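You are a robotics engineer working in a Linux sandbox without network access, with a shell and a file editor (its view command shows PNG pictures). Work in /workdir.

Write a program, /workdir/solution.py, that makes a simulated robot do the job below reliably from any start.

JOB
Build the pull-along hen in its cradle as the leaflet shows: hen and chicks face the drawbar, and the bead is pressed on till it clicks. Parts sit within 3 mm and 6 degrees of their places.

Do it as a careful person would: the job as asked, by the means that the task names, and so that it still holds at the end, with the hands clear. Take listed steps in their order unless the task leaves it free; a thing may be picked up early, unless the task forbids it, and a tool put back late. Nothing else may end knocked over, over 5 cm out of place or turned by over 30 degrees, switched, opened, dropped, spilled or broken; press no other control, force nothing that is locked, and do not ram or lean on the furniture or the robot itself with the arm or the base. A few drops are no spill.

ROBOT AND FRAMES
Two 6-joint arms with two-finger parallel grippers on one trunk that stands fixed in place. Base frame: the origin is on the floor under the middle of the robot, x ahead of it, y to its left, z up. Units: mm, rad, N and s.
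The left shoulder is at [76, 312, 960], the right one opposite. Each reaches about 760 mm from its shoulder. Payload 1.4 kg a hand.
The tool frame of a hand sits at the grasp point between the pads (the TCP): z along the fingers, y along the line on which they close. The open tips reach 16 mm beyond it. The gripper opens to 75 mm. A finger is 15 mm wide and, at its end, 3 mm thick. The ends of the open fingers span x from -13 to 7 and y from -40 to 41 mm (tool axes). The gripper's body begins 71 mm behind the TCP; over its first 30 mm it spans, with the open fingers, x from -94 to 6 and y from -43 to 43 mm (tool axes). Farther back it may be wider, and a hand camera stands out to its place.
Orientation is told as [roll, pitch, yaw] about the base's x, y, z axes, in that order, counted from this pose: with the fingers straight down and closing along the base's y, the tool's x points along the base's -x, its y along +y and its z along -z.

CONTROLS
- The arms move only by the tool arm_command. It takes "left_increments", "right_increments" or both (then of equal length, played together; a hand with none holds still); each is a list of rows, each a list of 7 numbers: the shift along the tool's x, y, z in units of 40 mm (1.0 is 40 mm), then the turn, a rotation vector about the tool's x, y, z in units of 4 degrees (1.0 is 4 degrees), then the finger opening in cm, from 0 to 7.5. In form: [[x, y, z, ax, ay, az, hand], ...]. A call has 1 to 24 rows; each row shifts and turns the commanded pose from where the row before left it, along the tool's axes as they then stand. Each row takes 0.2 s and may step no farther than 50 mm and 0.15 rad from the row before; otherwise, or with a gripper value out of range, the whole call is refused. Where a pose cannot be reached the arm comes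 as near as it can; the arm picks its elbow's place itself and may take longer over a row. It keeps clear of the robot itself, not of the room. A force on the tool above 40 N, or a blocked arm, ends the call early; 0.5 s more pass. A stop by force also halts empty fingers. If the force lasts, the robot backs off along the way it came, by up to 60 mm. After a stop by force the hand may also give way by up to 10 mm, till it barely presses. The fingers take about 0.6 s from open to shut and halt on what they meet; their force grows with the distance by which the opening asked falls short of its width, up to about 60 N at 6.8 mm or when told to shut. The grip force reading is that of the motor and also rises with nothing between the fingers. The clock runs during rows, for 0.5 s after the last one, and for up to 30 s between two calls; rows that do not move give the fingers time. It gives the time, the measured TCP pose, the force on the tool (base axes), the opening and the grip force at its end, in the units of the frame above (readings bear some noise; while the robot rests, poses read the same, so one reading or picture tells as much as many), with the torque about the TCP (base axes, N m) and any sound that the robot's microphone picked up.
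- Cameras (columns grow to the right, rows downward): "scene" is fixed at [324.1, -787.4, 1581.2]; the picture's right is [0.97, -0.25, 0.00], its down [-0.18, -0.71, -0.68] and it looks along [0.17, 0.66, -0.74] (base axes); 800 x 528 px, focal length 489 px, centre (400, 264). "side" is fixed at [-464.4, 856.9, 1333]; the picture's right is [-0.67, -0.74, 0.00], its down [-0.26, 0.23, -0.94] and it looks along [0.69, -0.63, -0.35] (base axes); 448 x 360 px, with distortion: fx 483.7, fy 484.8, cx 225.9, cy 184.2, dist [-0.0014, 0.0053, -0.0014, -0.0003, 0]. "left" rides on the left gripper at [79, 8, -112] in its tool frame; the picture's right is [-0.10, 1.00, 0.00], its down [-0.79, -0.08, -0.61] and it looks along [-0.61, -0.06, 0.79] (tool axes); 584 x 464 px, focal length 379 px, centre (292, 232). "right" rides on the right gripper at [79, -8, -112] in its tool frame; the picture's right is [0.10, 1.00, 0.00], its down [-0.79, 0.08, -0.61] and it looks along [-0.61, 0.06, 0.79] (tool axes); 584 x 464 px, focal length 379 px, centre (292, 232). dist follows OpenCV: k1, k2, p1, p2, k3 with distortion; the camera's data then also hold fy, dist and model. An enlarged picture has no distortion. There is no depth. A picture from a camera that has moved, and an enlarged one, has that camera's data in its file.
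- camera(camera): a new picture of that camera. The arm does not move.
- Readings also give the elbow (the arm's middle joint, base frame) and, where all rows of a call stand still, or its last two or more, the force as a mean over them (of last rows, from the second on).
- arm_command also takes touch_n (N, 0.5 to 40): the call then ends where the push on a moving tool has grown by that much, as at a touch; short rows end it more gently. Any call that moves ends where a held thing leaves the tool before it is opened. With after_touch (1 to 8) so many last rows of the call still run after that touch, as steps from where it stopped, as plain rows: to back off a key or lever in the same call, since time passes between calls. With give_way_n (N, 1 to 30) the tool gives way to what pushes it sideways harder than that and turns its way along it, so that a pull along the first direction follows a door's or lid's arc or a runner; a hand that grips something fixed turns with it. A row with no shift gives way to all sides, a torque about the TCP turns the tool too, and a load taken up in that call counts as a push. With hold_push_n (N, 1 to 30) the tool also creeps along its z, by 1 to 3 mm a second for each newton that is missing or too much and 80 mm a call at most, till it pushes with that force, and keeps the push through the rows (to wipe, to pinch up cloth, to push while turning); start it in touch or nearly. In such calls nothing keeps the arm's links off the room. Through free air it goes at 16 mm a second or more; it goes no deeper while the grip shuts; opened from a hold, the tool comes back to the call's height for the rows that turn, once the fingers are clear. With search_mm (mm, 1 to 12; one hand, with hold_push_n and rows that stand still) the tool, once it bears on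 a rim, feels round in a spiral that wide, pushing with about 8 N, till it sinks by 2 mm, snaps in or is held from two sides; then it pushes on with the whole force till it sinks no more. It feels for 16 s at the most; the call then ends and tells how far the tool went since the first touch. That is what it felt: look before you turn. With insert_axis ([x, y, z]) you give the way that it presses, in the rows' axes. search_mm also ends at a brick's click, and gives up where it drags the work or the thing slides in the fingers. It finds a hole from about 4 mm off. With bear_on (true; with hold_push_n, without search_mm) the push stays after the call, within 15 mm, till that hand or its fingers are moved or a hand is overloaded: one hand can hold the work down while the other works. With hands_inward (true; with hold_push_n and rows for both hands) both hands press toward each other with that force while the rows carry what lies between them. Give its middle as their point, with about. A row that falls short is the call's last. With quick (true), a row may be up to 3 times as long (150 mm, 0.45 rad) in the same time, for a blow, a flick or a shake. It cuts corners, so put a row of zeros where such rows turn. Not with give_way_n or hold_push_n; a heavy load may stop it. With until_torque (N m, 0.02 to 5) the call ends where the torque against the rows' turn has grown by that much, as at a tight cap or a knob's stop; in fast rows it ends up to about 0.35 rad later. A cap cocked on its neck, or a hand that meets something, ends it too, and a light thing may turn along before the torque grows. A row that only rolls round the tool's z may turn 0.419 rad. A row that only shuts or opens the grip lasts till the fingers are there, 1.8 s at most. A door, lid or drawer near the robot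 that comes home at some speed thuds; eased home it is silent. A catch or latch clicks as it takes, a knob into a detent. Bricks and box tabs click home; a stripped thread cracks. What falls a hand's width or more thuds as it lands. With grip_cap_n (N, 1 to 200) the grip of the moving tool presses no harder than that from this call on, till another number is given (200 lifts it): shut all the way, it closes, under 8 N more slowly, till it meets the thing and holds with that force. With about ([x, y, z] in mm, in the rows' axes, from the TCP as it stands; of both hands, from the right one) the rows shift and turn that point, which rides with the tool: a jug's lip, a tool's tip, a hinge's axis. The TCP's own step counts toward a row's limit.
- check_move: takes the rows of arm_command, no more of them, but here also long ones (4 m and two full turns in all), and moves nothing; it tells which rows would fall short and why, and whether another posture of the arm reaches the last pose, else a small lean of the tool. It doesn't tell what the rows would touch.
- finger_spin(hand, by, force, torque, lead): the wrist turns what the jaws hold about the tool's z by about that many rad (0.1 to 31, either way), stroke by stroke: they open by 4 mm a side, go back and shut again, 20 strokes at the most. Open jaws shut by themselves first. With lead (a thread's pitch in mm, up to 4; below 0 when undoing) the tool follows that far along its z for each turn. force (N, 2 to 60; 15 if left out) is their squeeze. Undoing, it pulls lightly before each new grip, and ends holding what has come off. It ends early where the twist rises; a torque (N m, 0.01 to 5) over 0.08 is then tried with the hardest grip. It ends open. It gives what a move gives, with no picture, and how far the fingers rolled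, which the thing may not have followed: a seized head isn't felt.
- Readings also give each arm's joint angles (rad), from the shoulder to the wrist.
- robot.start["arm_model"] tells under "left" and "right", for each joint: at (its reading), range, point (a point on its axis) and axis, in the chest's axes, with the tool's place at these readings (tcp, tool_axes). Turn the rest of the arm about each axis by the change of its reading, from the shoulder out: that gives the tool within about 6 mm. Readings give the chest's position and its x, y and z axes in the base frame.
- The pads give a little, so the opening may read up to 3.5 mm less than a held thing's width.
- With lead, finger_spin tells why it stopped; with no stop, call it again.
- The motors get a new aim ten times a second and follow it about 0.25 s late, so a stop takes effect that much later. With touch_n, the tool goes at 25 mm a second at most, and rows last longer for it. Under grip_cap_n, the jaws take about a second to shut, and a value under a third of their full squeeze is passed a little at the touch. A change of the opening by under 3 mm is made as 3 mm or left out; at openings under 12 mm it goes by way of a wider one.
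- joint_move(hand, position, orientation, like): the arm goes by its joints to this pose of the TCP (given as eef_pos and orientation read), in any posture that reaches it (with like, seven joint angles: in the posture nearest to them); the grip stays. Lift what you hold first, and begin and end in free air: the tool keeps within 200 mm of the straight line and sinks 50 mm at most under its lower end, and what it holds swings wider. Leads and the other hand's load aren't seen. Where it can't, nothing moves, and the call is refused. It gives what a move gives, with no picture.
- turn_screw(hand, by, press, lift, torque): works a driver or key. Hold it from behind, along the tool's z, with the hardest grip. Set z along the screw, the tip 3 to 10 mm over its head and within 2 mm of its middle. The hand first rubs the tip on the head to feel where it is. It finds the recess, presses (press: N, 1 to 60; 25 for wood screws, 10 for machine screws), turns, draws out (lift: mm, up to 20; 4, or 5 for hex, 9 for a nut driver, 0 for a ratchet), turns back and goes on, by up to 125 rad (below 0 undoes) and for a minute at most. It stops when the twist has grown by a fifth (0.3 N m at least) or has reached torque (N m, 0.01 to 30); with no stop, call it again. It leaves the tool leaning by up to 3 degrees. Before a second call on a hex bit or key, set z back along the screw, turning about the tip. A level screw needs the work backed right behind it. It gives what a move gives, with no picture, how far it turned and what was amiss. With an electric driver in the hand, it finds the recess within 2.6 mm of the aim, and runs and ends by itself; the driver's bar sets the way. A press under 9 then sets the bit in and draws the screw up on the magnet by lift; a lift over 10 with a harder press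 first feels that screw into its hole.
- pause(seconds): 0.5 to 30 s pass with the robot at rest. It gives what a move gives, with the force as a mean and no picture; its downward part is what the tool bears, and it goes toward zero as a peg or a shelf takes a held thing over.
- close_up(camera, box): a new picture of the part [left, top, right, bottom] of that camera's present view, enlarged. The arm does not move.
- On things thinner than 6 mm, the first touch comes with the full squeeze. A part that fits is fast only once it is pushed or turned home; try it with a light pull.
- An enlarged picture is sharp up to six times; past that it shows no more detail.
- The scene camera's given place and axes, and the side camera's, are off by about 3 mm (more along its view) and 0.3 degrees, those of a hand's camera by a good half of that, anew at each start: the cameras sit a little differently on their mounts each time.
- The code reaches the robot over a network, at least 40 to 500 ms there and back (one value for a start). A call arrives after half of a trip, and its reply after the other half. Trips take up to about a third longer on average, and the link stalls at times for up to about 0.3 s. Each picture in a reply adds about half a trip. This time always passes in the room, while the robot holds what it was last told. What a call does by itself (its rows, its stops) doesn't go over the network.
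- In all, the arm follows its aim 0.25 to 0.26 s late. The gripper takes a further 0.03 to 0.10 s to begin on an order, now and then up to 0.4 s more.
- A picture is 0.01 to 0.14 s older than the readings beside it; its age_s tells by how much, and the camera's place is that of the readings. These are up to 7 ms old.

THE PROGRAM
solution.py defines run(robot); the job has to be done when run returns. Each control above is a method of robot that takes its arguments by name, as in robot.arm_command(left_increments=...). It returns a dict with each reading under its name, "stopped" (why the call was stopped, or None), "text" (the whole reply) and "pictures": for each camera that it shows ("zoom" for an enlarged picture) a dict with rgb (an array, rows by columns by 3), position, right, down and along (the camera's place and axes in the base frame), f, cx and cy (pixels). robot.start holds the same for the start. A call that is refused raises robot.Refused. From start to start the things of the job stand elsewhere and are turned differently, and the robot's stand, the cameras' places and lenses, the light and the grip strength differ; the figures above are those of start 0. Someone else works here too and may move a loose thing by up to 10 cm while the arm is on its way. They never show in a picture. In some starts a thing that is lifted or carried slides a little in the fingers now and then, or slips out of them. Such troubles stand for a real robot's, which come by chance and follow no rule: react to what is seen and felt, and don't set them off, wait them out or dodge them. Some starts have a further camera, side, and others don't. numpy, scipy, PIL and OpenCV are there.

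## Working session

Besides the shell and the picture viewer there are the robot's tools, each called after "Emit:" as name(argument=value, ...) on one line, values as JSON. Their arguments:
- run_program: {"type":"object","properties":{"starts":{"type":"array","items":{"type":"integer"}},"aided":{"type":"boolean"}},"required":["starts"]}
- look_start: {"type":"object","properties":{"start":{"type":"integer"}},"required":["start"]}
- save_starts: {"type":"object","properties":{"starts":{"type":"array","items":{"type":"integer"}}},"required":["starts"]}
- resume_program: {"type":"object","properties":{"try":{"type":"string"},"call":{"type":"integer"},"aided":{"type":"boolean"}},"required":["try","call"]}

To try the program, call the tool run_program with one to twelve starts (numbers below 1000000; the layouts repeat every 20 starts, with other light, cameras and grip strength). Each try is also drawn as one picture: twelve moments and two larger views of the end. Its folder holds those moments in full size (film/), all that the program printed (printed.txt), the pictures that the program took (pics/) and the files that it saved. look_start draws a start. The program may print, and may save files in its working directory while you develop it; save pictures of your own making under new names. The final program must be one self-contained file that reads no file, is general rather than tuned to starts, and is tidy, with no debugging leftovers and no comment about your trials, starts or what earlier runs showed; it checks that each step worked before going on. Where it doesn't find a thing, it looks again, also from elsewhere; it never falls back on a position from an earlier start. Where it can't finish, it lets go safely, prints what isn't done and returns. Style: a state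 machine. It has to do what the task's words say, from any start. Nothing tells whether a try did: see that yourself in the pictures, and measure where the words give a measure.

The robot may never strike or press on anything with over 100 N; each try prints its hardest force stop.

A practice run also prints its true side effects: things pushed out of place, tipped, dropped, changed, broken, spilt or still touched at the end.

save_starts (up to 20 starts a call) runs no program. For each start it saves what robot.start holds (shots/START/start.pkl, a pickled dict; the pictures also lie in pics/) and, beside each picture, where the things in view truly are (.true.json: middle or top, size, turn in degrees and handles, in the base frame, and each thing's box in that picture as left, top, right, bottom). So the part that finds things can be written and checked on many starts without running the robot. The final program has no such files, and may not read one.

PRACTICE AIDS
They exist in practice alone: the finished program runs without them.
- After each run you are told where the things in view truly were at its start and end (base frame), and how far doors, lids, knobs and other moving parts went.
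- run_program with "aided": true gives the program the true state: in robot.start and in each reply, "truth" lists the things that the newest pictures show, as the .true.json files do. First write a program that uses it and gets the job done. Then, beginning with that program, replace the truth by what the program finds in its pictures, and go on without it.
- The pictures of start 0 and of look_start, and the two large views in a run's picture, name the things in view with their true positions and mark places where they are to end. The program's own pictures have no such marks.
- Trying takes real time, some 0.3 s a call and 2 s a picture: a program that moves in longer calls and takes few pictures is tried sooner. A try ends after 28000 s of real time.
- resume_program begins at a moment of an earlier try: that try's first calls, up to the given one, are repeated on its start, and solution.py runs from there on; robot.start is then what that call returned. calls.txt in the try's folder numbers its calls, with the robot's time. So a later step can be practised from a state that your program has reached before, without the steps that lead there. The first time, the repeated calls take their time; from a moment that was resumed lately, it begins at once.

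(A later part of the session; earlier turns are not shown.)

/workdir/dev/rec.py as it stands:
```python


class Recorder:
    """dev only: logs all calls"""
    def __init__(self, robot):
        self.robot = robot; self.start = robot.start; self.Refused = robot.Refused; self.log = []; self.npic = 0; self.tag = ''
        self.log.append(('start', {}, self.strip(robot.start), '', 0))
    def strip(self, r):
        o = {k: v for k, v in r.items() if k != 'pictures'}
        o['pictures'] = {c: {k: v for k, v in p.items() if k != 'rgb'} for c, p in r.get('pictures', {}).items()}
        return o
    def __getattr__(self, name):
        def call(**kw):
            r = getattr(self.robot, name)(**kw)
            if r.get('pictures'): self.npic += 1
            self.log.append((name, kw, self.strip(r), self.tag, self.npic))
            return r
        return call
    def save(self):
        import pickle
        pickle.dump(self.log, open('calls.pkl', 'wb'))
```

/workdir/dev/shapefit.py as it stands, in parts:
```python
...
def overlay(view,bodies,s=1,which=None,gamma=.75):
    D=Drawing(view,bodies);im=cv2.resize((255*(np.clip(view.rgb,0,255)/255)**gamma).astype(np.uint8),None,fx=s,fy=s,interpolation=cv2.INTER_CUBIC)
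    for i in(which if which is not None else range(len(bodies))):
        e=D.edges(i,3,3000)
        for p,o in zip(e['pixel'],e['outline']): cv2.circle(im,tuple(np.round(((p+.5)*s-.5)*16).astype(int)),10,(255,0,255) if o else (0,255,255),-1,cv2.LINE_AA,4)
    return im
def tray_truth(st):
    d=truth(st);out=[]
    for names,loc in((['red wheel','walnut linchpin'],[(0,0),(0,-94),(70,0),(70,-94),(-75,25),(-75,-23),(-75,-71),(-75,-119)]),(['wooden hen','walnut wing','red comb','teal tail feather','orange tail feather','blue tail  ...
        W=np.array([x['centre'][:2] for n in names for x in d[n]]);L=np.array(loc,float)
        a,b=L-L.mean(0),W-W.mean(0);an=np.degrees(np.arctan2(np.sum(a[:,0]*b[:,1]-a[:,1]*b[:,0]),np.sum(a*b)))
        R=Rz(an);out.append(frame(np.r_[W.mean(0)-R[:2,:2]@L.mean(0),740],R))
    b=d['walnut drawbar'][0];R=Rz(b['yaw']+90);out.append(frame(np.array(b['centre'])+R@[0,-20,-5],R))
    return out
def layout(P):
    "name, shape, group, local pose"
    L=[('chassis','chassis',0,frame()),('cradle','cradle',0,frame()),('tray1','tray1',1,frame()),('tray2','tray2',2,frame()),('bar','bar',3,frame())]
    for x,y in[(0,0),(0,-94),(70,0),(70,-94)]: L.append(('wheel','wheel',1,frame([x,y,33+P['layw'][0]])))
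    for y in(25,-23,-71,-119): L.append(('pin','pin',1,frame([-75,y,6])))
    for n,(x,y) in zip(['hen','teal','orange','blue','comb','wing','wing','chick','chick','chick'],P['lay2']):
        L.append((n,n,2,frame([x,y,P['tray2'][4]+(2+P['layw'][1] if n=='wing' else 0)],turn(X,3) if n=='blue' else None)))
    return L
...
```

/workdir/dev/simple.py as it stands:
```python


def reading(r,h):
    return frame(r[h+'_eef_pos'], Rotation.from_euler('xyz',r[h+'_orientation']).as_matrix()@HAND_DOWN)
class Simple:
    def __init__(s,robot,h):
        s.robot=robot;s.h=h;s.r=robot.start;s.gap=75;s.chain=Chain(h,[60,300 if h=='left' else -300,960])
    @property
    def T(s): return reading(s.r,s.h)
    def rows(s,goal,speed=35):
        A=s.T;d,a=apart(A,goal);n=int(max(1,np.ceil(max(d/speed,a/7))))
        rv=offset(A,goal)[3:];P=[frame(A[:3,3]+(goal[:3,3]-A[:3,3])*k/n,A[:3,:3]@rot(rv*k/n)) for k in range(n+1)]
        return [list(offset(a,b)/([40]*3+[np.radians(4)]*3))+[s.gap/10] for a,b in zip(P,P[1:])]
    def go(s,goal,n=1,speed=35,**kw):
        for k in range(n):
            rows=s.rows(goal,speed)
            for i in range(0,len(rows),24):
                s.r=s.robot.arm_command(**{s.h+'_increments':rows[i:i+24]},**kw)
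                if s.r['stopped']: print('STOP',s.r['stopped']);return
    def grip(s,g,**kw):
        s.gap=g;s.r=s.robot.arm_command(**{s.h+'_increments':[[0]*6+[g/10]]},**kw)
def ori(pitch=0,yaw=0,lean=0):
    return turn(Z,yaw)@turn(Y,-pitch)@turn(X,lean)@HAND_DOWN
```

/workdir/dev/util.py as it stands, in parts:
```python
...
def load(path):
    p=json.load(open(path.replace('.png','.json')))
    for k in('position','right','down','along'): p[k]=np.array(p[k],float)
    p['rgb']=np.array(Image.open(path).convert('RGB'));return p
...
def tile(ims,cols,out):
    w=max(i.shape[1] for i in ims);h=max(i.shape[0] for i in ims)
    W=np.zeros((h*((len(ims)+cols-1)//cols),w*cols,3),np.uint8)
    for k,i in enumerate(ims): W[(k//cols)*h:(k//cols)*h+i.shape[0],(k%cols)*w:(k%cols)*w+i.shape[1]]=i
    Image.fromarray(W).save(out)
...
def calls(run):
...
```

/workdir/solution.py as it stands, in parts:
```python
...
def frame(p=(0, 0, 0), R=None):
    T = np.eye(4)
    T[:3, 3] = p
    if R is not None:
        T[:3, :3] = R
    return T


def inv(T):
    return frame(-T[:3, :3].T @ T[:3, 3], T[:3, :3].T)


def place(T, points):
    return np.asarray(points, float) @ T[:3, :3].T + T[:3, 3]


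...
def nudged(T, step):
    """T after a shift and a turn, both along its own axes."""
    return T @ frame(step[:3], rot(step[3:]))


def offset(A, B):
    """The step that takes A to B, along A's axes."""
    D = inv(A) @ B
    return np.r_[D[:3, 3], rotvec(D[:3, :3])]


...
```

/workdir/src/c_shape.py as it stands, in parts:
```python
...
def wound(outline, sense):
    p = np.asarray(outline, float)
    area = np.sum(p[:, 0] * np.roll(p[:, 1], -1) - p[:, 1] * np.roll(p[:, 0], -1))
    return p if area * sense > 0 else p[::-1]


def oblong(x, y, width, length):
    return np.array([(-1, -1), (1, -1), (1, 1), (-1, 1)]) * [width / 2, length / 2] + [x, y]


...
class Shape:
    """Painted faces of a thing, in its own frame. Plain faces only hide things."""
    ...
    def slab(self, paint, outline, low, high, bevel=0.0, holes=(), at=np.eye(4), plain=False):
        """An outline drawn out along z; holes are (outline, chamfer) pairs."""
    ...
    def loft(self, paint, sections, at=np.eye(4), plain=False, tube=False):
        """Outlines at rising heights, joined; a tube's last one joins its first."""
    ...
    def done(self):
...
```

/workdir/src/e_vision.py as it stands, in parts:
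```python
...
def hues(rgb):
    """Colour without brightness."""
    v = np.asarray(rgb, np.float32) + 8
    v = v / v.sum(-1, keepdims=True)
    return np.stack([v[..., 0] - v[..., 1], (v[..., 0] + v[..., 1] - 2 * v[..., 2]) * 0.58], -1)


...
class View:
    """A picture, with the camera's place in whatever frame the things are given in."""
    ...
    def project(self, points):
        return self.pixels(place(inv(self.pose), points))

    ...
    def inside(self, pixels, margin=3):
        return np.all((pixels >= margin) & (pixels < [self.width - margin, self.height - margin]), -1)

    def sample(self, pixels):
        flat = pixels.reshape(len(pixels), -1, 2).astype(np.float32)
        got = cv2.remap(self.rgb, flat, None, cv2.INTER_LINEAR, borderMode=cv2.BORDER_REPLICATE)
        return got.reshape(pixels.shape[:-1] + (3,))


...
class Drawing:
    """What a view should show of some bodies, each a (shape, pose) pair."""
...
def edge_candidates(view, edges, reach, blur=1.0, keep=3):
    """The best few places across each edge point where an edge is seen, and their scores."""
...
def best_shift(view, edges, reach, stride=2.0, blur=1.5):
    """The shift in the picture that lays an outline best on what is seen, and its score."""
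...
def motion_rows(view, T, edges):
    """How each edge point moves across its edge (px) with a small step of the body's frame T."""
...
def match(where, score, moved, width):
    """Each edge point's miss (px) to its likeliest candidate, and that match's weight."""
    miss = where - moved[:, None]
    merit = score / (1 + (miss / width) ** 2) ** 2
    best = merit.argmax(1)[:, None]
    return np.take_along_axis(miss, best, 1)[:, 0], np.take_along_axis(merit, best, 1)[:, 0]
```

View /tmp/a.png

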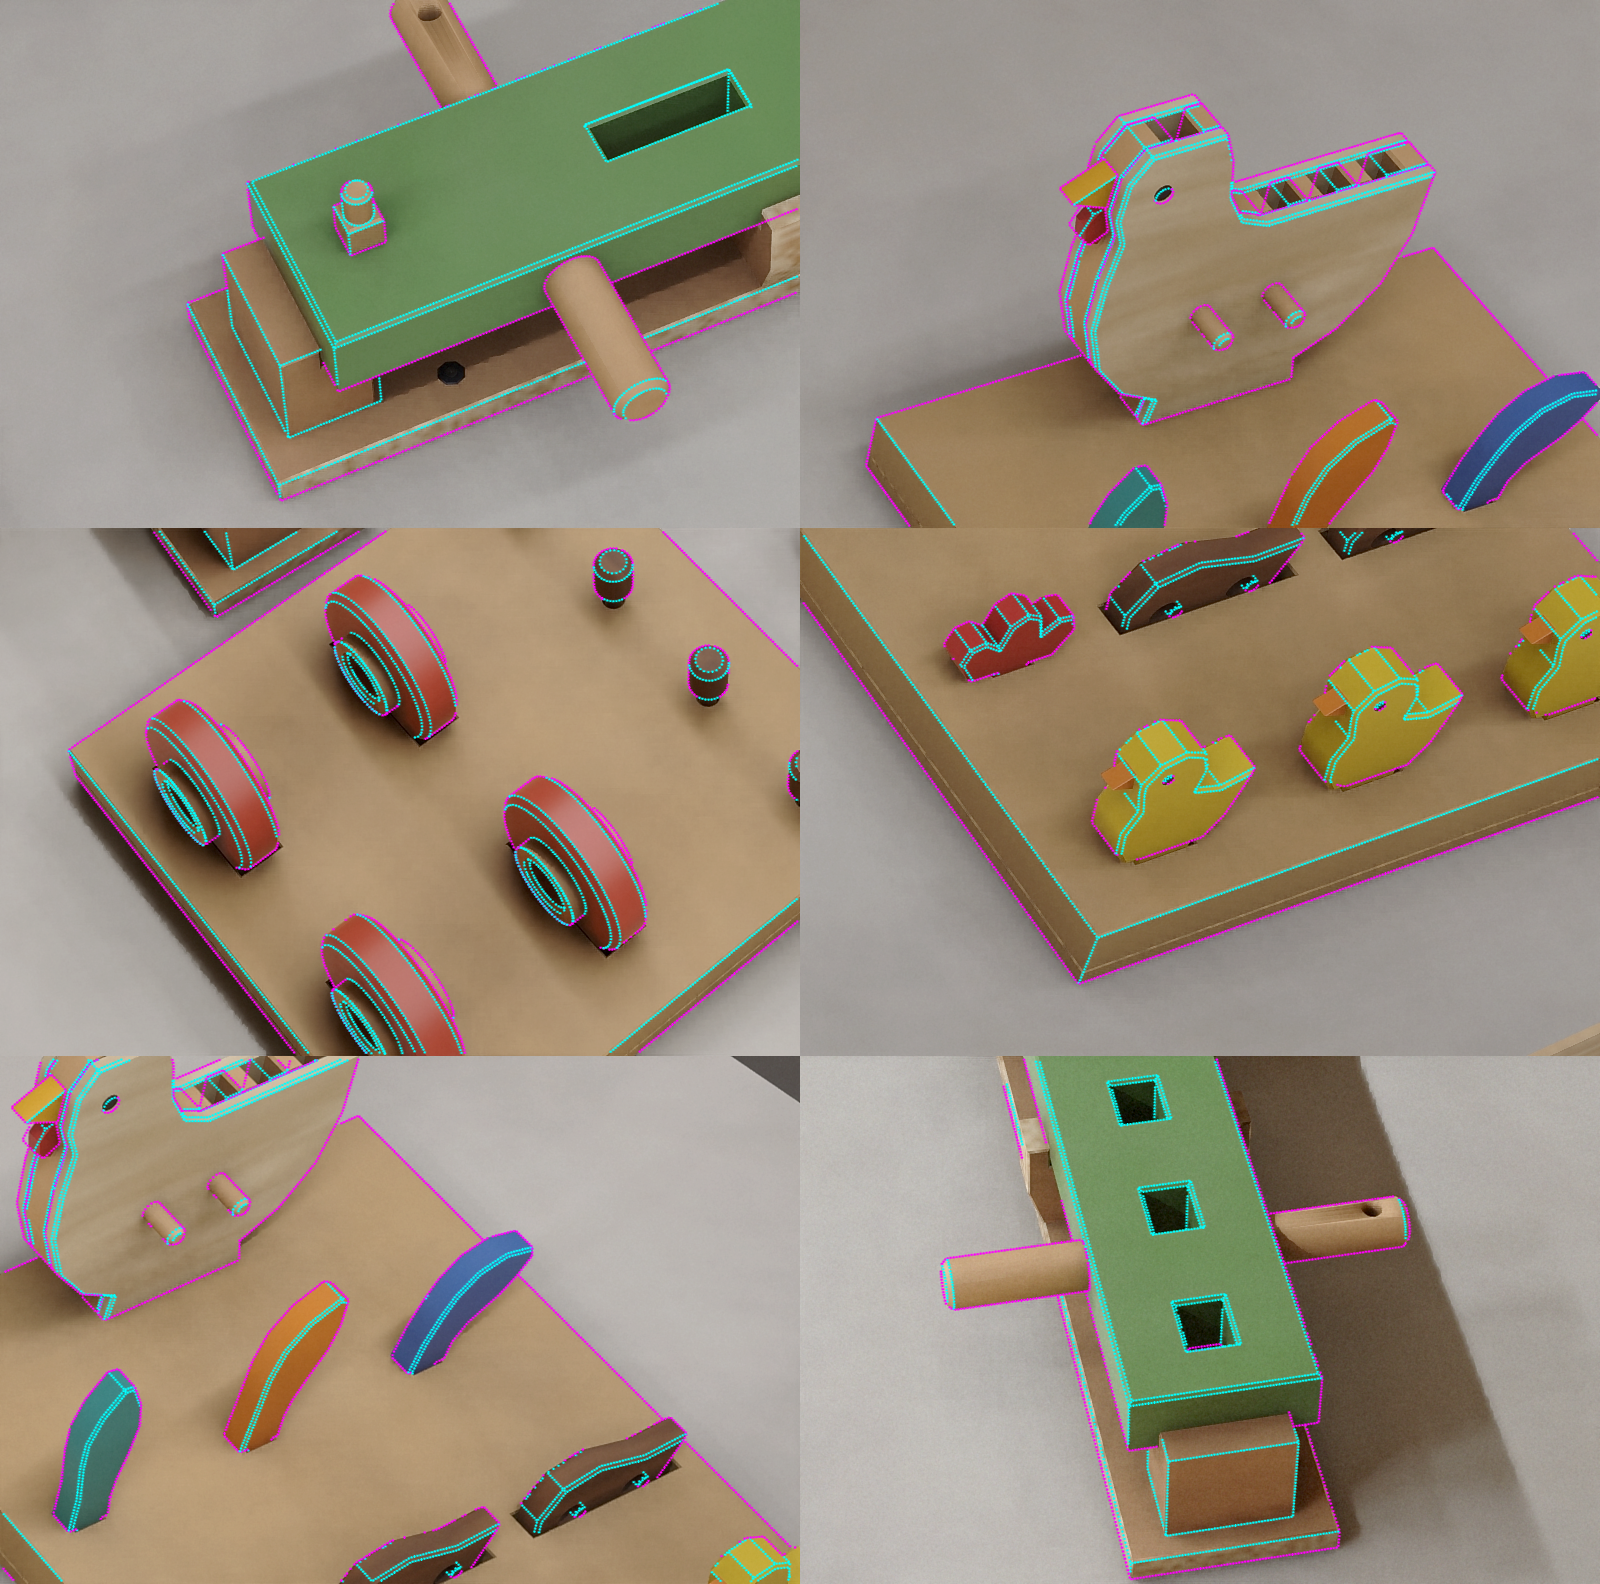

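```bash
cd /workdir
cat >> src/e_vision.py <<'E'


class Fit:
    """Lays some bodies, which move as one, on the edges seen in views.

    pivot is a frame that moves with them and sigma how far it may be off, along its axes (mm,
    rad), or a covariance. motion is the result: it takes the bodies to where they are seen.
    """

    def __init__(self, views, bodies, movers, pivot, sigma, search=0.0):
        sigma = np.asarray(sigma, float)
        self.prior = np.linalg.inv(sigma if sigma.ndim == 2 else np.diag(sigma ** 2))
        self.views, self.bodies, self.movers = views, bodies, list(movers)
        self.start = self.pose = pivot
        self.covariance = np.linalg.inv(self.prior)
        self.count, self.support, self.shares = 0, 0.0, {}
        if search > 6:
            self._jump(search)
        for reach, blur, width in ((12, 1.5, 3.5), (6, 1.2, 2.0), (3, 1.0, 0.8)):
            if search > reach / 3 or reach == 3:
                self._refine(reach, blur, width)

    @property
    def motion(self):
        return self.pose @ inv(self.start)

    def _edges(self, view):
        bodies = [(shape, self.motion @ T if i in self.movers else T)
                  for i, (shape, T) in enumerate(self.bodies)]
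        drawing = Drawing(view, bodies)
        parts = []
        for i in self.movers:
            edges = drawing.edges(i)
            edges["point"] = place(inv(self.pose) @ bodies[i][1], edges["point"])
            edges["body"] = np.full(len(edges["point"]), i)
            parts.append(edges)
        return {key: np.concatenate([p[key] for p in parts]) for key in parts[0]}

    def _solve(self, rows, miss, weight, step):
        information = rows.T @ (rows * weight[:, None]) + self.prior
        self.covariance = np.linalg.inv(information)
        return step + self.covariance @ (rows.T @ (weight * miss)
                                         + self.prior @ (offset(self.pose, self.start) - step))

    def _jump(self, reach):
        view = self.views[0]
        edges = self._edges(view)
        shift, _ = best_shift(view, edges, reach, max(2.0, reach / 18))
        rows, _ = motion_rows(view, self.pose, edges)
        weight = np.full(len(rows), 2.0 / max(len(rows), 1))
        self.pose = nudged(self.pose, self._solve(rows, edges["normal"] @ shift, weight, np.zeros(6)))

    def _refine(self, reach, blur, width):
        rows, where, score, outline, body = [], [], [], [], []
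        for view in self.views:
            edges = self._edges(view)
            if width > 3:
                edges = {key: value[edges["outline"]] for key, value in edges.items()}
            if len(edges["point"]) < 4:
                continue
            found = edge_candidates(view, edges, reach, blur)
            rows.append(motion_rows(view, self.pose, edges)[0])
            where.append(found[0])
            score.append(found[1])
            outline.append(edges["outline"])
            body.append(edges["body"])
        if not rows:
            self.count, self.support, self.shares = 0, 0.0, {}
            return
        rows, where, score, outline, body = map(np.concatenate, (rows, where, score, outline, body))
        step = np.zeros(6)
        for spread in np.geomspace(0.7 * reach, width, 7):
            miss, merit = match(where, score, rows @ step, spread)
            step = self._solve(rows, miss, 0.5 * merit / (0.5 * spread + 0.4) ** 2, step)
        self.pose = nudged(self.pose, step)
        hit = match(where, score, rows @ step, 2.0)[1] > 0.12
        self.count = int((hit & outline).sum())
        self.support = self.count / max(outline.sum(), 1)
        self.shares = {i: hit[outline & (body == i)].mean() for i in self.movers
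                       if (outline & (body == i)).sum() >= 8}
E
cat >> dev/models.py <<'E'
FING=np.array([[16,-5,6,0,2.5],[6,-14,6.5,.3,4.5],[-5,-22,7,.7,7.5],[-15,-29,7,1,12],[-25,-39,7,1.5,17],[-35,-52,7.5,2,24],[-45,-70,8,2.5,32],[-52,-92,8,3,37],[-66,-92,8,3,37]],float)
def finger(F,sg):
    return Shape().loft('dark',[(wound([(x0,sg*y0),(x1,sg*y0),(x1,sg*y1),(x0,sg*y1)],1),z) for z,x0,x1,y0,y1 in F[::-1]]).done()
_make=make
def make(name,P):
    if name=='fingerA': return finger(P['finger'],1)
    if name=='fingerB': return finger(P['finger'],-1)
    if name=='palm': return Shape().slab('dark',oblong(-44,0,102,100),-100,-58,plain=True).done()
    return _make(name,P)
E
cd dev; cat > handfit.py <<'E'
from shapeopt import *
P=pickle.load(open('params.pkl','rb'));P.setdefault('finger',FING)
def hand_balance(p):
    v=View(p);c=v.sample(v.project(np.array([[x,y,740.] for x in range(350,800,10) for y in range(-600,450,10)]))[None])[0]
    uv=v.project(np.array([[x,y,740.] for x in range(350,800,10) for y in range(-600,450,10)]));c=c[v.inside(uv)]
    c=c[(np.linalg.norm(hues(c),axis=1)<.12)&(c.mean(1)>80)];m=np.median(c,0);return m.mean()/m*[1.03,1,.97]
def fit_run(run,st,show=()):
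    S={n:make(n,P) for n in set(l[1] for l in layout(P))|{'fingerA','fingerB','palm'}}
    G=[frame([550.2,-100.1,796.7])]+tray_truth(st);W=[(S[s],G[g]@T) for _,s,g,T in layout(P)]
    out=[];ims=[];bal={}
    for i,c in enumerate(calls(run)):
        if not c['file'] or c['tag'] not in('chassis','tray'): continue
        p=load(c['file']);h=c['kw']['camera'];T=reading(c['state'],h);g=c['state'][h+'_finger_gap']
        bal.setdefault(h,hand_balance(p));v=View(p,balance=bal[h])
        H=[(S['fingerA'],T@frame([0,g/2,0])),(S['fingerB'],T@frame([0,-g/2,0])),(S['palm'],T)]
        t=time.time();f=Fit([v],W+H,range(len(W)),T,[6,6,6,.06,.06,.06],search=50)
        W2=[(s,f.motion@A) for s,A in W];f2=Fit([v],W2+H,range(len(W)),f.pose,[6,6,6,.06,.06,.06],search=5);M=f2.motion@f.motion
        true=inv(M)@T;d=offset(T,true);q=np.delete(c['state'][h+'_joint angles'],2)
        print(len(out),h,q,d[:3],np.degrees(d[3:]),f2.count,round(f2.support,2),np.sqrt(np.diag(f2.covariance))[:3],round(time.time()-t,1))
        if len(out) in show: ims.append(overlay(v,[(s,M@A) for s,A in W]+H))
        out.append(dict(h=h,q=q,T=T,true=true,cov=f2.covariance,support=f2.support,i=i,file=c['file'],state=c['state']))
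    if ims: tile(ims,3,'/tmp/a.png')
    return out
if __name__=='__main__':
    pickle.dump(fit_run('007_start2',2,(0,4,10,14,19,28)),open('hand007.pkl','wb'))
E
python3 handfit.py
```

```text
0 left [0.51 0.92 1.19 0.22 1.68 0.35] [1.68 2.87 0.01] [-1.15  0.24 -2.52] 142 1.0 [0.08 0.14 0.31] 0.3
1 left [0.54 1.05 0.8  0.77 1.58 0.02] [2.38 3.39 0.87] [-1.55  0.63 -2.92] 294 0.95 [0.06 0.08 0.14] 0.3
2 left [ 0.54  1.03  0.91  0.58  1.25 -0.41] [ 4.5  -0.66  0.55] [-0.98  1.49 -2.79] 376 0.96 [0.07 0.08 0.14] 0.4
3 left [0.65 1.05 0.85 0.43 1.48 0.09] [4.57 1.43 0.55] [-1.4   0.94 -2.53] 453 0.97 [0.09 0.21 0.26] 0.4
4 left [0.35 1.08 0.91 0.68 0.9  0.45] [-0.78  4.05 -0.57] [-1.55 -0.13 -3.33] 530 0.96 [0.11 0.1  0.14] 0.3
5 left [0.38 0.85 1.38 0.24 1.11 0.82] [-1.62  4.51  0.38] [-1.38 -0.48 -3.15] 266 0.96 [0.13 0.09 0.12] 0.2
6 left [0.55 0.98 1.02 0.3  1.85 0.25] [ 2.83 -0.34  0.02] [-0.71  1.06 -0.92] 11 0.79 [2.24 3.02 4.66] 0.2
7 left [0.07 0.69 1.03 1.15 1.59 0.07] [ 0.17 -0.12 -0.65] [-0.63  0.36 -2.99] 426 1.0 [0.31 0.41 0.22] 0.4
8 left [0.06 0.8  0.92 0.9  1.6  0.05] [ 1.37 -1.51 -0.53] [-0.48  0.51 -2.91] 209 1.0 [0.32 0.46 0.29] 0.3
9 left [0.06 0.83 1.06 0.38 1.62 0.04] [ 0. -0. -0.] [-0. -0. -0.] 0 0.0 [6. 6. 6.] 0.2
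10 left [0.1  0.65 1.4  0.61 1.79 0.4 ] [ 0.62  1.27 -0.24] [-0.63  0.22 -3.01] 324 1.0 [0.16 0.18 0.17] 0.5
11 left [ 0.03  0.64  1.42  0.58  1.41 -0.28] [ 1.65 -1.21 -0.81] [-0.56  0.55 -3.08] 381 1.0 [0.16 0.14 0.12] 0.4
12 left [0.22 0.76 1.31 0.83 2.08 0.24] [ 0.24  1.02 -0.44] [-0.62  0.06 -2.91] 333 1.0 [0.14 0.24 0.17] 0.4
13 left [-0.09  0.69  1.43  0.72  1.1  -0.1 ] [ 0.91 -1.26 -0.63] [-0.57  0.54 -3.2 ] 446 1.0 [0.12 0.17 0.13] 0.3
14 right [0.11 0.71 1.17 1.   1.6  0.11] [ 0.62 -0.7  -3.95] [-2.67 -2.18  4.38] 410 0.98 [0.18 0.19 0.2 ] 0.2
15 right [0.22 0.67 1.37 0.59 1.68 0.19] [ 1.21  0.19 -5.88] [-2.79 -1.79  4.34] 257 1.0 [0.19 0.12 0.25] 0.2
16 right [0.12 0.68 1.63 0.03 1.4  0.09] [ -2.2    1.13 -10.91] [-2.22 -1.86  3.63] 121 1.0 [0.14 0.57 0.51] 0.2
17 right [ 0.17  0.71  1.42  0.51  1.4  -0.32] [-0.59 -1.98 -4.33] [-2.3  -1.79  0.43] 115 0.35 [0.17 0.18 0.38] 0.3
18 right [ 0.16  0.74  1.42  0.5   1.05 -0.75] [-0.05  2.66 -8.74] [ 0.02 -2.6   2.98] 423 0.93 [0.07 0.09 0.16] 0.4
19 right [ 0.1   0.97  0.79  1.08  0.96 -0.27] [ 1.08  2.72 -7.78] [-1.39 -2.31  2.76] 366 0.97 [0.21 0.23 0.24] 0.4
20 right [ 0.29  0.65  1.58  0.18  1.23 -0.17] [  0.34   3.35 -10.28] [-1.71 -1.95  3.15] 413 0.98 [0.11 0.26 0.33] 0.4
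21 right [-0.04  1.03  0.98  1.    0.78 -0.04] [  0.79   0.57 -10.29] [-1.97 -2.07  2.57] 386 0.95 [0.13 0.1  0.16] 0.4
22 right [-0.04  0.77  1.5   0.44  0.88  0.4 ] [  0.95   2.24 -11.44] [-2.76 -0.88  2.67] 293 0.98 [0.13 0.08 0.13] 0.3
23 right [0.22 0.69 1.4  0.7  1.65 0.21] [ 1.03  0.79 -4.17] [-2.69 -1.8   4.37] 407 0.96 [0.1  0.08 0.15] 0.3
24 right [0.18 0.68 1.58 0.01 1.57 0.  ] [-3.28  8.09 -2.21] [-2.29 -1.3  -0.36] 0 0.0 [6. 6. 6.] 0.2
25 right [0.11 0.7  1.18 1.   1.6  0.11] [ 0.82  0.46 -3.07] [-2.59 -2.12  4.24] 434 0.98 [0.18 0.18 0.19] 0.3
26 right [-0.34  0.87  0.73  1.3   1.49 -0.32] [-0.78 -5.48 -3.85] [-1.73 -2.97  4.49] 383 0.94 [0.35 0.27 0.16] 0.3
27 right [-0.3   0.99  0.64  0.66  1.34 -0.2 ] [0. 0. 0.] [0. 0. 0.] 0 0.0 [6. 6. 6.] 0.2
28 right [-0.37  0.79  1.02  0.91  1.23 -0.65] [-1.3  -3.29 -6.8 ] [-0.76 -3.18  3.66] 391 0.92 [0.22 0.18 0.2 ] 0.3
29 right [-0.3   0.71  1.18  0.73  1.59  0.04] [-3.83 -4.49 -5.24] [-2.78 -2.11  4.64] 382 0.95 [0.22 0.19 0.15] 0.3
30 right [-0.47  1.03  0.8   1.21  1.03 -0.52] [-1.77 -4.4  -8.43] [-1.29 -3.19  3.41] 494 0.93 [0.12 0.12 0.1 ] 0.3
31 right [-0.2   0.69  1.44  0.58  1.93 -0.2 ] [-0.9  -3.21 -0.63] [-2.29 -2.39  5.38] 385 0.93 [0.1  0.13 0.11] 0.3
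numpy/_core/fromnumeric.py:3860: RuntimeWarning: Mean of empty slice.
  return _methods._mean(a, axis=axis, dtype=dtype,
numpy/_core/_methods.py:136: RuntimeWarning: invalid value encountered in divide
  ret = um.true_divide(
```

```bash
cd /workdir && ls -la . src dev && wc -l src/* dev/*.py
```

```text
.:
total 56
drwxr-xr-x  8 agent agent 4096 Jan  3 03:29 .
drwxr-xr-x 22 root  root  4096 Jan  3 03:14 ..
-rwxr-xr-x  1 agent agent  116 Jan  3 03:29 build.sh
drwxr-xr-x  2 agent agent 4096 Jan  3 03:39 dev
-rw-r--r--  1 agent agent  632 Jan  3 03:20 mont.py
drwxr-xr-x  2 agent agent 4096 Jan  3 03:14 pics
drwxr-xr-x 13 agent agent 4096 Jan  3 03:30 runs
drwxr-xr-x 22 agent agent 4096 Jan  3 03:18 shots
-rw-r--r--  1 agent agent 8328 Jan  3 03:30 solution.py
drwxr-xr-x  2 agent agent 4096 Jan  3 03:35 src
drwxr-xr-x  3 agent agent 4096 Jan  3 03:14 start0

dev:
total 236
drwxr-xr-x 2 agent agent   4096 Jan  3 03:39 .
drwxr-xr-x 8 agent agent   4096 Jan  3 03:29 ..
-rw-r--r-- 1 agent agent 157984 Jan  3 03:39 hand007.pkl
-rw-r--r-- 1 agent agent   1860 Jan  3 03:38 handfit.py
-rw-r--r-- 1 agent agent   5700 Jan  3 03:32 k.py
-rw-r--r-- 1 agent agent    738 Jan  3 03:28 kin0.py
-rw-r--r-- 1 agent agent   4348 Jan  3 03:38 models.py
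-rw-r--r-- 1 agent agent   4142 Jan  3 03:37 params.pkl
-rw-r--r-- 1 agent agent   2181 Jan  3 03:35 params0.py
-rw-r--r-- 1 agent agent    866 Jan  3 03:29 rec.py
-rw-r--r-- 1 agent agent  10963 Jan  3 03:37 scenefit.pkl
-rw-r--r-- 1 agent agent   2477 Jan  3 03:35 shapefit.py
-rw-r--r-- 1 agent agent   6344 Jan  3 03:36 shapeopt.py
-rw-r--r-- 1 agent agent   1136 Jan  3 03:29 simple.py
-rw-r--r-- 1 agent agent   3060 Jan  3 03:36 util.py

src:
total 40
drwxr-xr-x 2 agent agent  4096 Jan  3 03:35 .
drwxr-xr-x 8 agent agent  4096 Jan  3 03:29 ..
-rw-r--r-- 1 agent agent  1411 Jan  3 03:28 a_math.py
-rw-r--r-- 1 agent agent  3153 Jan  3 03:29 b_kin.py
-rw-r--r-- 1 agent agent  4561 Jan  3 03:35 c_shape.py
-rw-r--r-- 1 agent agent 15868 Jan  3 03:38 e_vision.py
   69 src/a_math.py
   68 src/b_kin.py
  105 src/c_shape.py
  325 src/e_vision.py
   25 dev/handfit.py
  160 dev/k.py
   17 dev/kin0.py
   68 dev/models.py
   27 dev/params0.py
   21 dev/rec.py
   34 dev/shapefit.py
   89 dev/shapeopt.py
   23 dev/simple.py
   51 dev/util.py
 1082 total
```

```bash
cd /workdir && cat src/a_math.py src/b_kin.py src/c_shape.py
```

```text
import numpy as np
import cv2
from scipy.spatial.transform import Rotation

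X, Y, Z = np.eye(3)


# ---------------------------------------------------------------- frames

def unit(v):
    v = np.asarray(v, float)
    return v / np.linalg.norm(v, axis=-1, keepdims=True)


def rot(vec):
    return cv2.Rodrigues(np.asarray(vec, float))[0]


def rotvec(R):
    return Rotation.from_matrix(R).as_rotvec()


def turn(axis, degrees):
    return rot(unit(axis) * np.radians(degrees))


def frame(p=(0, 0, 0), R=None):
    T = np.eye(4)
    T[:3, 3] = p
    if R is not None:
        T[:3, :3] = R
    return T


def inv(T):
    return frame(-T[:3, :3].T @ T[:3, 3], T[:3, :3].T)


def place(T, points):
    return np.asarray(points, float) @ T[:3, :3].T + T[:3, 3]


def shifted(T, by):
    return frame(by) @ T


def nudged(T, step):
    """T after a shift and a turn, both along its own axes."""
    return T @ frame(step[:3], rot(step[3:]))


def offset(A, B):
    """The step that takes A to B, along A's axes."""
    D = inv(A) @ B
    return np.r_[D[:3, 3], rotvec(D[:3, :3])]


def apart(A, B):
    """Distance (mm) and angle (degrees) between two frames."""
    d = offset(A, B)
    return np.linalg.norm(d[:3]), np.degrees(np.linalg.norm(d[3:]))


def between(A, B, share):
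    return nudged(A, offset(A, B) * share)


def yaw_of(T):
    return np.degrees(np.arctan2(T[1, 0] - T[0, 1], T[0, 0] + T[1, 1]))


# ---------------------------------------------------------------- kinematics

HAND_DOWN = np.diag([-1.0, 1.0, -1.0])
UPPER_ARM, FOREARM, WRIST_LINK = 264.0, 252.24, 74.0
SHOULDER_OUT, ELBOW_ZERO = 20.0, 0.2402
TCP_FROM_WRIST = np.array([44.0, 0.0, 166.3])
JOINT_RANGE = np.array([[-2.583, 3.019], [-1.535, 2.059], [0.035, 3.054],
                        [-1.535, 1.535], [0.035, 3.106], [-2.059, 2.059]])


def tool_axes(direction, closing):
    """Tool axes with the fingers along a direction, closing as near as may be along another."""
    z = unit(direction)
    y = unit(closing - z * (np.asarray(closing) @ z))
    return np.column_stack([np.cross(y, z), y, z])


class Chain:
    """The links of one arm: joint angles to tool pose and back."""

    def __init__(self, side, foot):
        self.sign = 1.0 if side == "left" else -1.0
        self.foot = np.asarray(foot, float)

    def links(self, q):
        """Shoulder, elbow, the two wrist joints and the tool's frame."""
        heading = -self.sign * q[0]
        out = np.array([np.cos(heading), np.sin(heading), 0.0])
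        across = np.cross(Z, out)
        upper, fore, link = (out * np.sin(a) + Z * np.cos(a) for a in
                             (q[1], q[1] + q[2] - ELBOW_ZERO, q[1] + q[2] + q[3]))
        shoulder = self.foot + SHOULDER_OUT * out
        elbow = shoulder + UPPER_ARM * upper
        bend = elbow + FOREARM * fore
        wrist = bend + WRIST_LINK * link
        z = link * np.sin(q[4]) - self.sign * across * np.cos(q[4])
        x = rot(-self.sign * q[5] * z) @ np.cross(across, link)
        R = np.column_stack([x, np.cross(z, x), z])
        return shoulder, elbow, bend, wrist, frame(wrist + R @ TCP_FROM_WRIST, R)

    def tool(self, q):
        return self.links(q)[-1]

    def solve(self, T):
        """Joint angles for a tool pose, and the room (mm) left to the nearest limit."""
        x, z = T[:3, 0], T[:3, 2]
        wrist = place(T, -TCP_FROM_WRIST) - self.foot
        heading = np.arctan2(wrist[1], wrist[0])
        out = np.array([np.cos(heading), np.sin(heading), 0.0])
        across = np.array([-out[1], out[0], 0.0])
        pitch = np.arctan2(z @ out, z[2]) % (2 * np.pi)
        r = wrist @ out - SHOULDER_OUT - WRIST_LINK * np.sin(pitch)
        h = wrist[2] - WRIST_LINK * np.cos(pitch)
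        span = np.hypot(r, h)
        elbow = np.arccos(np.clip((span ** 2 - UPPER_ARM ** 2 - FOREARM ** 2)
                                  / (2 * UPPER_ARM * FOREARM), -1, 1))
        upper = np.arctan2(r, h) - np.arctan2(FOREARM * np.sin(elbow),
                                              UPPER_ARM + FOREARM * np.cos(elbow))
        x0 = out * np.cos(pitch) - Z * np.sin(pitch)
        roll = np.arctan2(-(T[:3, 1] @ x0), x @ x0)
        q = np.array([-self.sign * heading, upper, elbow + ELBOW_ZERO,
                      pitch - upper - elbow - ELBOW_ZERO,
                      np.arccos(np.clip(-self.sign * (z @ across), -1, 1)), -self.sign * roll])
        slack = np.minimum(q - JOINT_RANGE[:, 0], JOINT_RANGE[:, 1] - q)
        slack[4] -= 0.25
        return q, min(UPPER_ARM + FOREARM - span, 150 * np.delete(slack, 2).min())


# ---------------------------------------------------------------- shapes

PAINTS = {
    "green": (84, 120, 60), "red": (150, 38, 28), "walnut": (74, 44, 32),
    "beech": (172, 122, 74), "birch": (160, 132, 88), "board": (150, 112, 64),
    "teal": (32, 98, 84), "orange": (172, 78, 22), "blue": (42, 58, 116),
    "yellow": (170, 138, 24), "bead": (52, 88, 118), "cradle": (140, 92, 54),
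    "dark": (36, 34, 34),
}
PAINT_NAMES = list(PAINTS)


def inset(outline, by):
    """An outline with every side moved to its left."""
    along = unit(np.roll(outline, -1, 0) - outline)
    left = np.c_[-along[:, 1], along[:, 0]]
    before = np.roll(left, 1, 0)
    return outline + by * (left + before) / np.maximum(1 + (left * before).sum(1), 0.4)[:, None]


def wound(outline, sense):
    p = np.asarray(outline, float)
    area = np.sum(p[:, 0] * np.roll(p[:, 1], -1) - p[:, 1] * np.roll(p[:, 0], -1))
    return p if area * sense > 0 else p[::-1]


def oblong(x, y, width, length):
    return np.array([(-1, -1), (1, -1), (1, 1), (-1, 1)]) * [width / 2, length / 2] + [x, y]


def circle(x, y, radius, count=20):
    a = np.arange(count) * 2 * np.pi / count
    return np.c_[x + radius * np.cos(a), y + radius * np.sin(a)]


UPRIGHT = frame(R=np.column_stack([Y, Z, X]))


class Shape:
    """Painted faces of a thing, in its own frame. Plain faces only hide things."""

    def __init__(self):
        self.points, self.loops, self.paints, self.plain = [], [], [], []

    def _ring(self, outline, height, at):
        first = len(self.points)
        self.points.extend(place(at, np.c_[outline, np.full(len(outline), height)]))
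        return np.arange(first, len(self.points))

    def _face(self, loops, paint, plain):
        self.loops.append(loops)
        self.paints.append(PAINT_NAMES.index(paint))
        self.plain.append(plain)

    def _walls(self, rings, paint, plain):
        paints = [paint] * len(rings) if isinstance(paint, str) else paint
        for a, b, colour in zip(rings, rings[1:], paints):
            for i in range(len(a)):
                self._face([np.array([a[i - 1], a[i], b[i], b[i - 1]])], colour, plain)

    def slab(self, paint, outline, low, high, bevel=0.0, holes=(), at=np.eye(4), plain=False):
        """An outline drawn out along z; holes are (outline, chamfer) pairs."""
        ends = []
        for edge, cut in [(wound(outline, 1), bevel)] + [(wound(h, -1), c) for h, c in holes]:
            levels = [(edge, low), (edge, high)]
            if cut:
                small = inset(edge, cut)
                levels = [(small, low), (edge, low + cut), (edge, high - cut), (small, high)]
            rings = [self._ring(o, z, at) for o, z in levels]
            self._walls(rings, paint, plain)
            ends.append((rings[0][::-1], rings[-1]))
        for loops in zip(*ends):
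            self._face(list(loops), paint, plain)
        return self

    def loft(self, paint, sections, at=np.eye(4), plain=False, tube=False):
        """Outlines at rising heights, joined; a tube's last one joins its first."""
        rings = [self._ring(o, z, at) for o, z in sections]
        self._walls(rings + rings[:1] if tube else rings, paint, plain)
        if not tube:
            ends = (paint, paint) if isinstance(paint, str) else (paint[0], paint[-1])
            self._face([rings[0][::-1]], ends[0], plain)
            self._face([rings[-1]], ends[1], plain)
        return self

    def turned(self, paint, profile, count=20, **how):
        return self.loft(paint, [(circle(0, 0, r, count), z) for r, z in profile], **how)

    def done(self):
        self.points = np.array(self.points)
        self.paints, self.plain = np.array(self.paints), np.array(self.plain)
        rims = [self.points[loops[0]] for loops in self.loops]
        self.anchors = np.array([p.mean(0) for p in rims])
        self.normals = unit([np.cross(p - c, np.roll(p, -1, 0) - c).sum(0) + 1e-12
                             for p, c in zip(rims, self.anchors)])
        owner = {(a, b): face for face, loops in enumerate(self.loops)
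                 for loop in loops for a, b in zip(loop, np.roll(loop, -1))}
        edges = np.array([(a, b, face, owner[b, a]) for (a, b), face in owner.items() if a < b])
        self.edges, self.edge_faces = edges[:, :2], edges[:, 2:]
        self.sharp = (self.normals[edges[:, 2]] * self.normals[edges[:, 3]]).sum(1) < 0.85
        self.middle = (self.points.min(0) + self.points.max(0)) / 2
        self.radius = np.linalg.norm(self.points - self.middle, axis=1).max()
        return self
```

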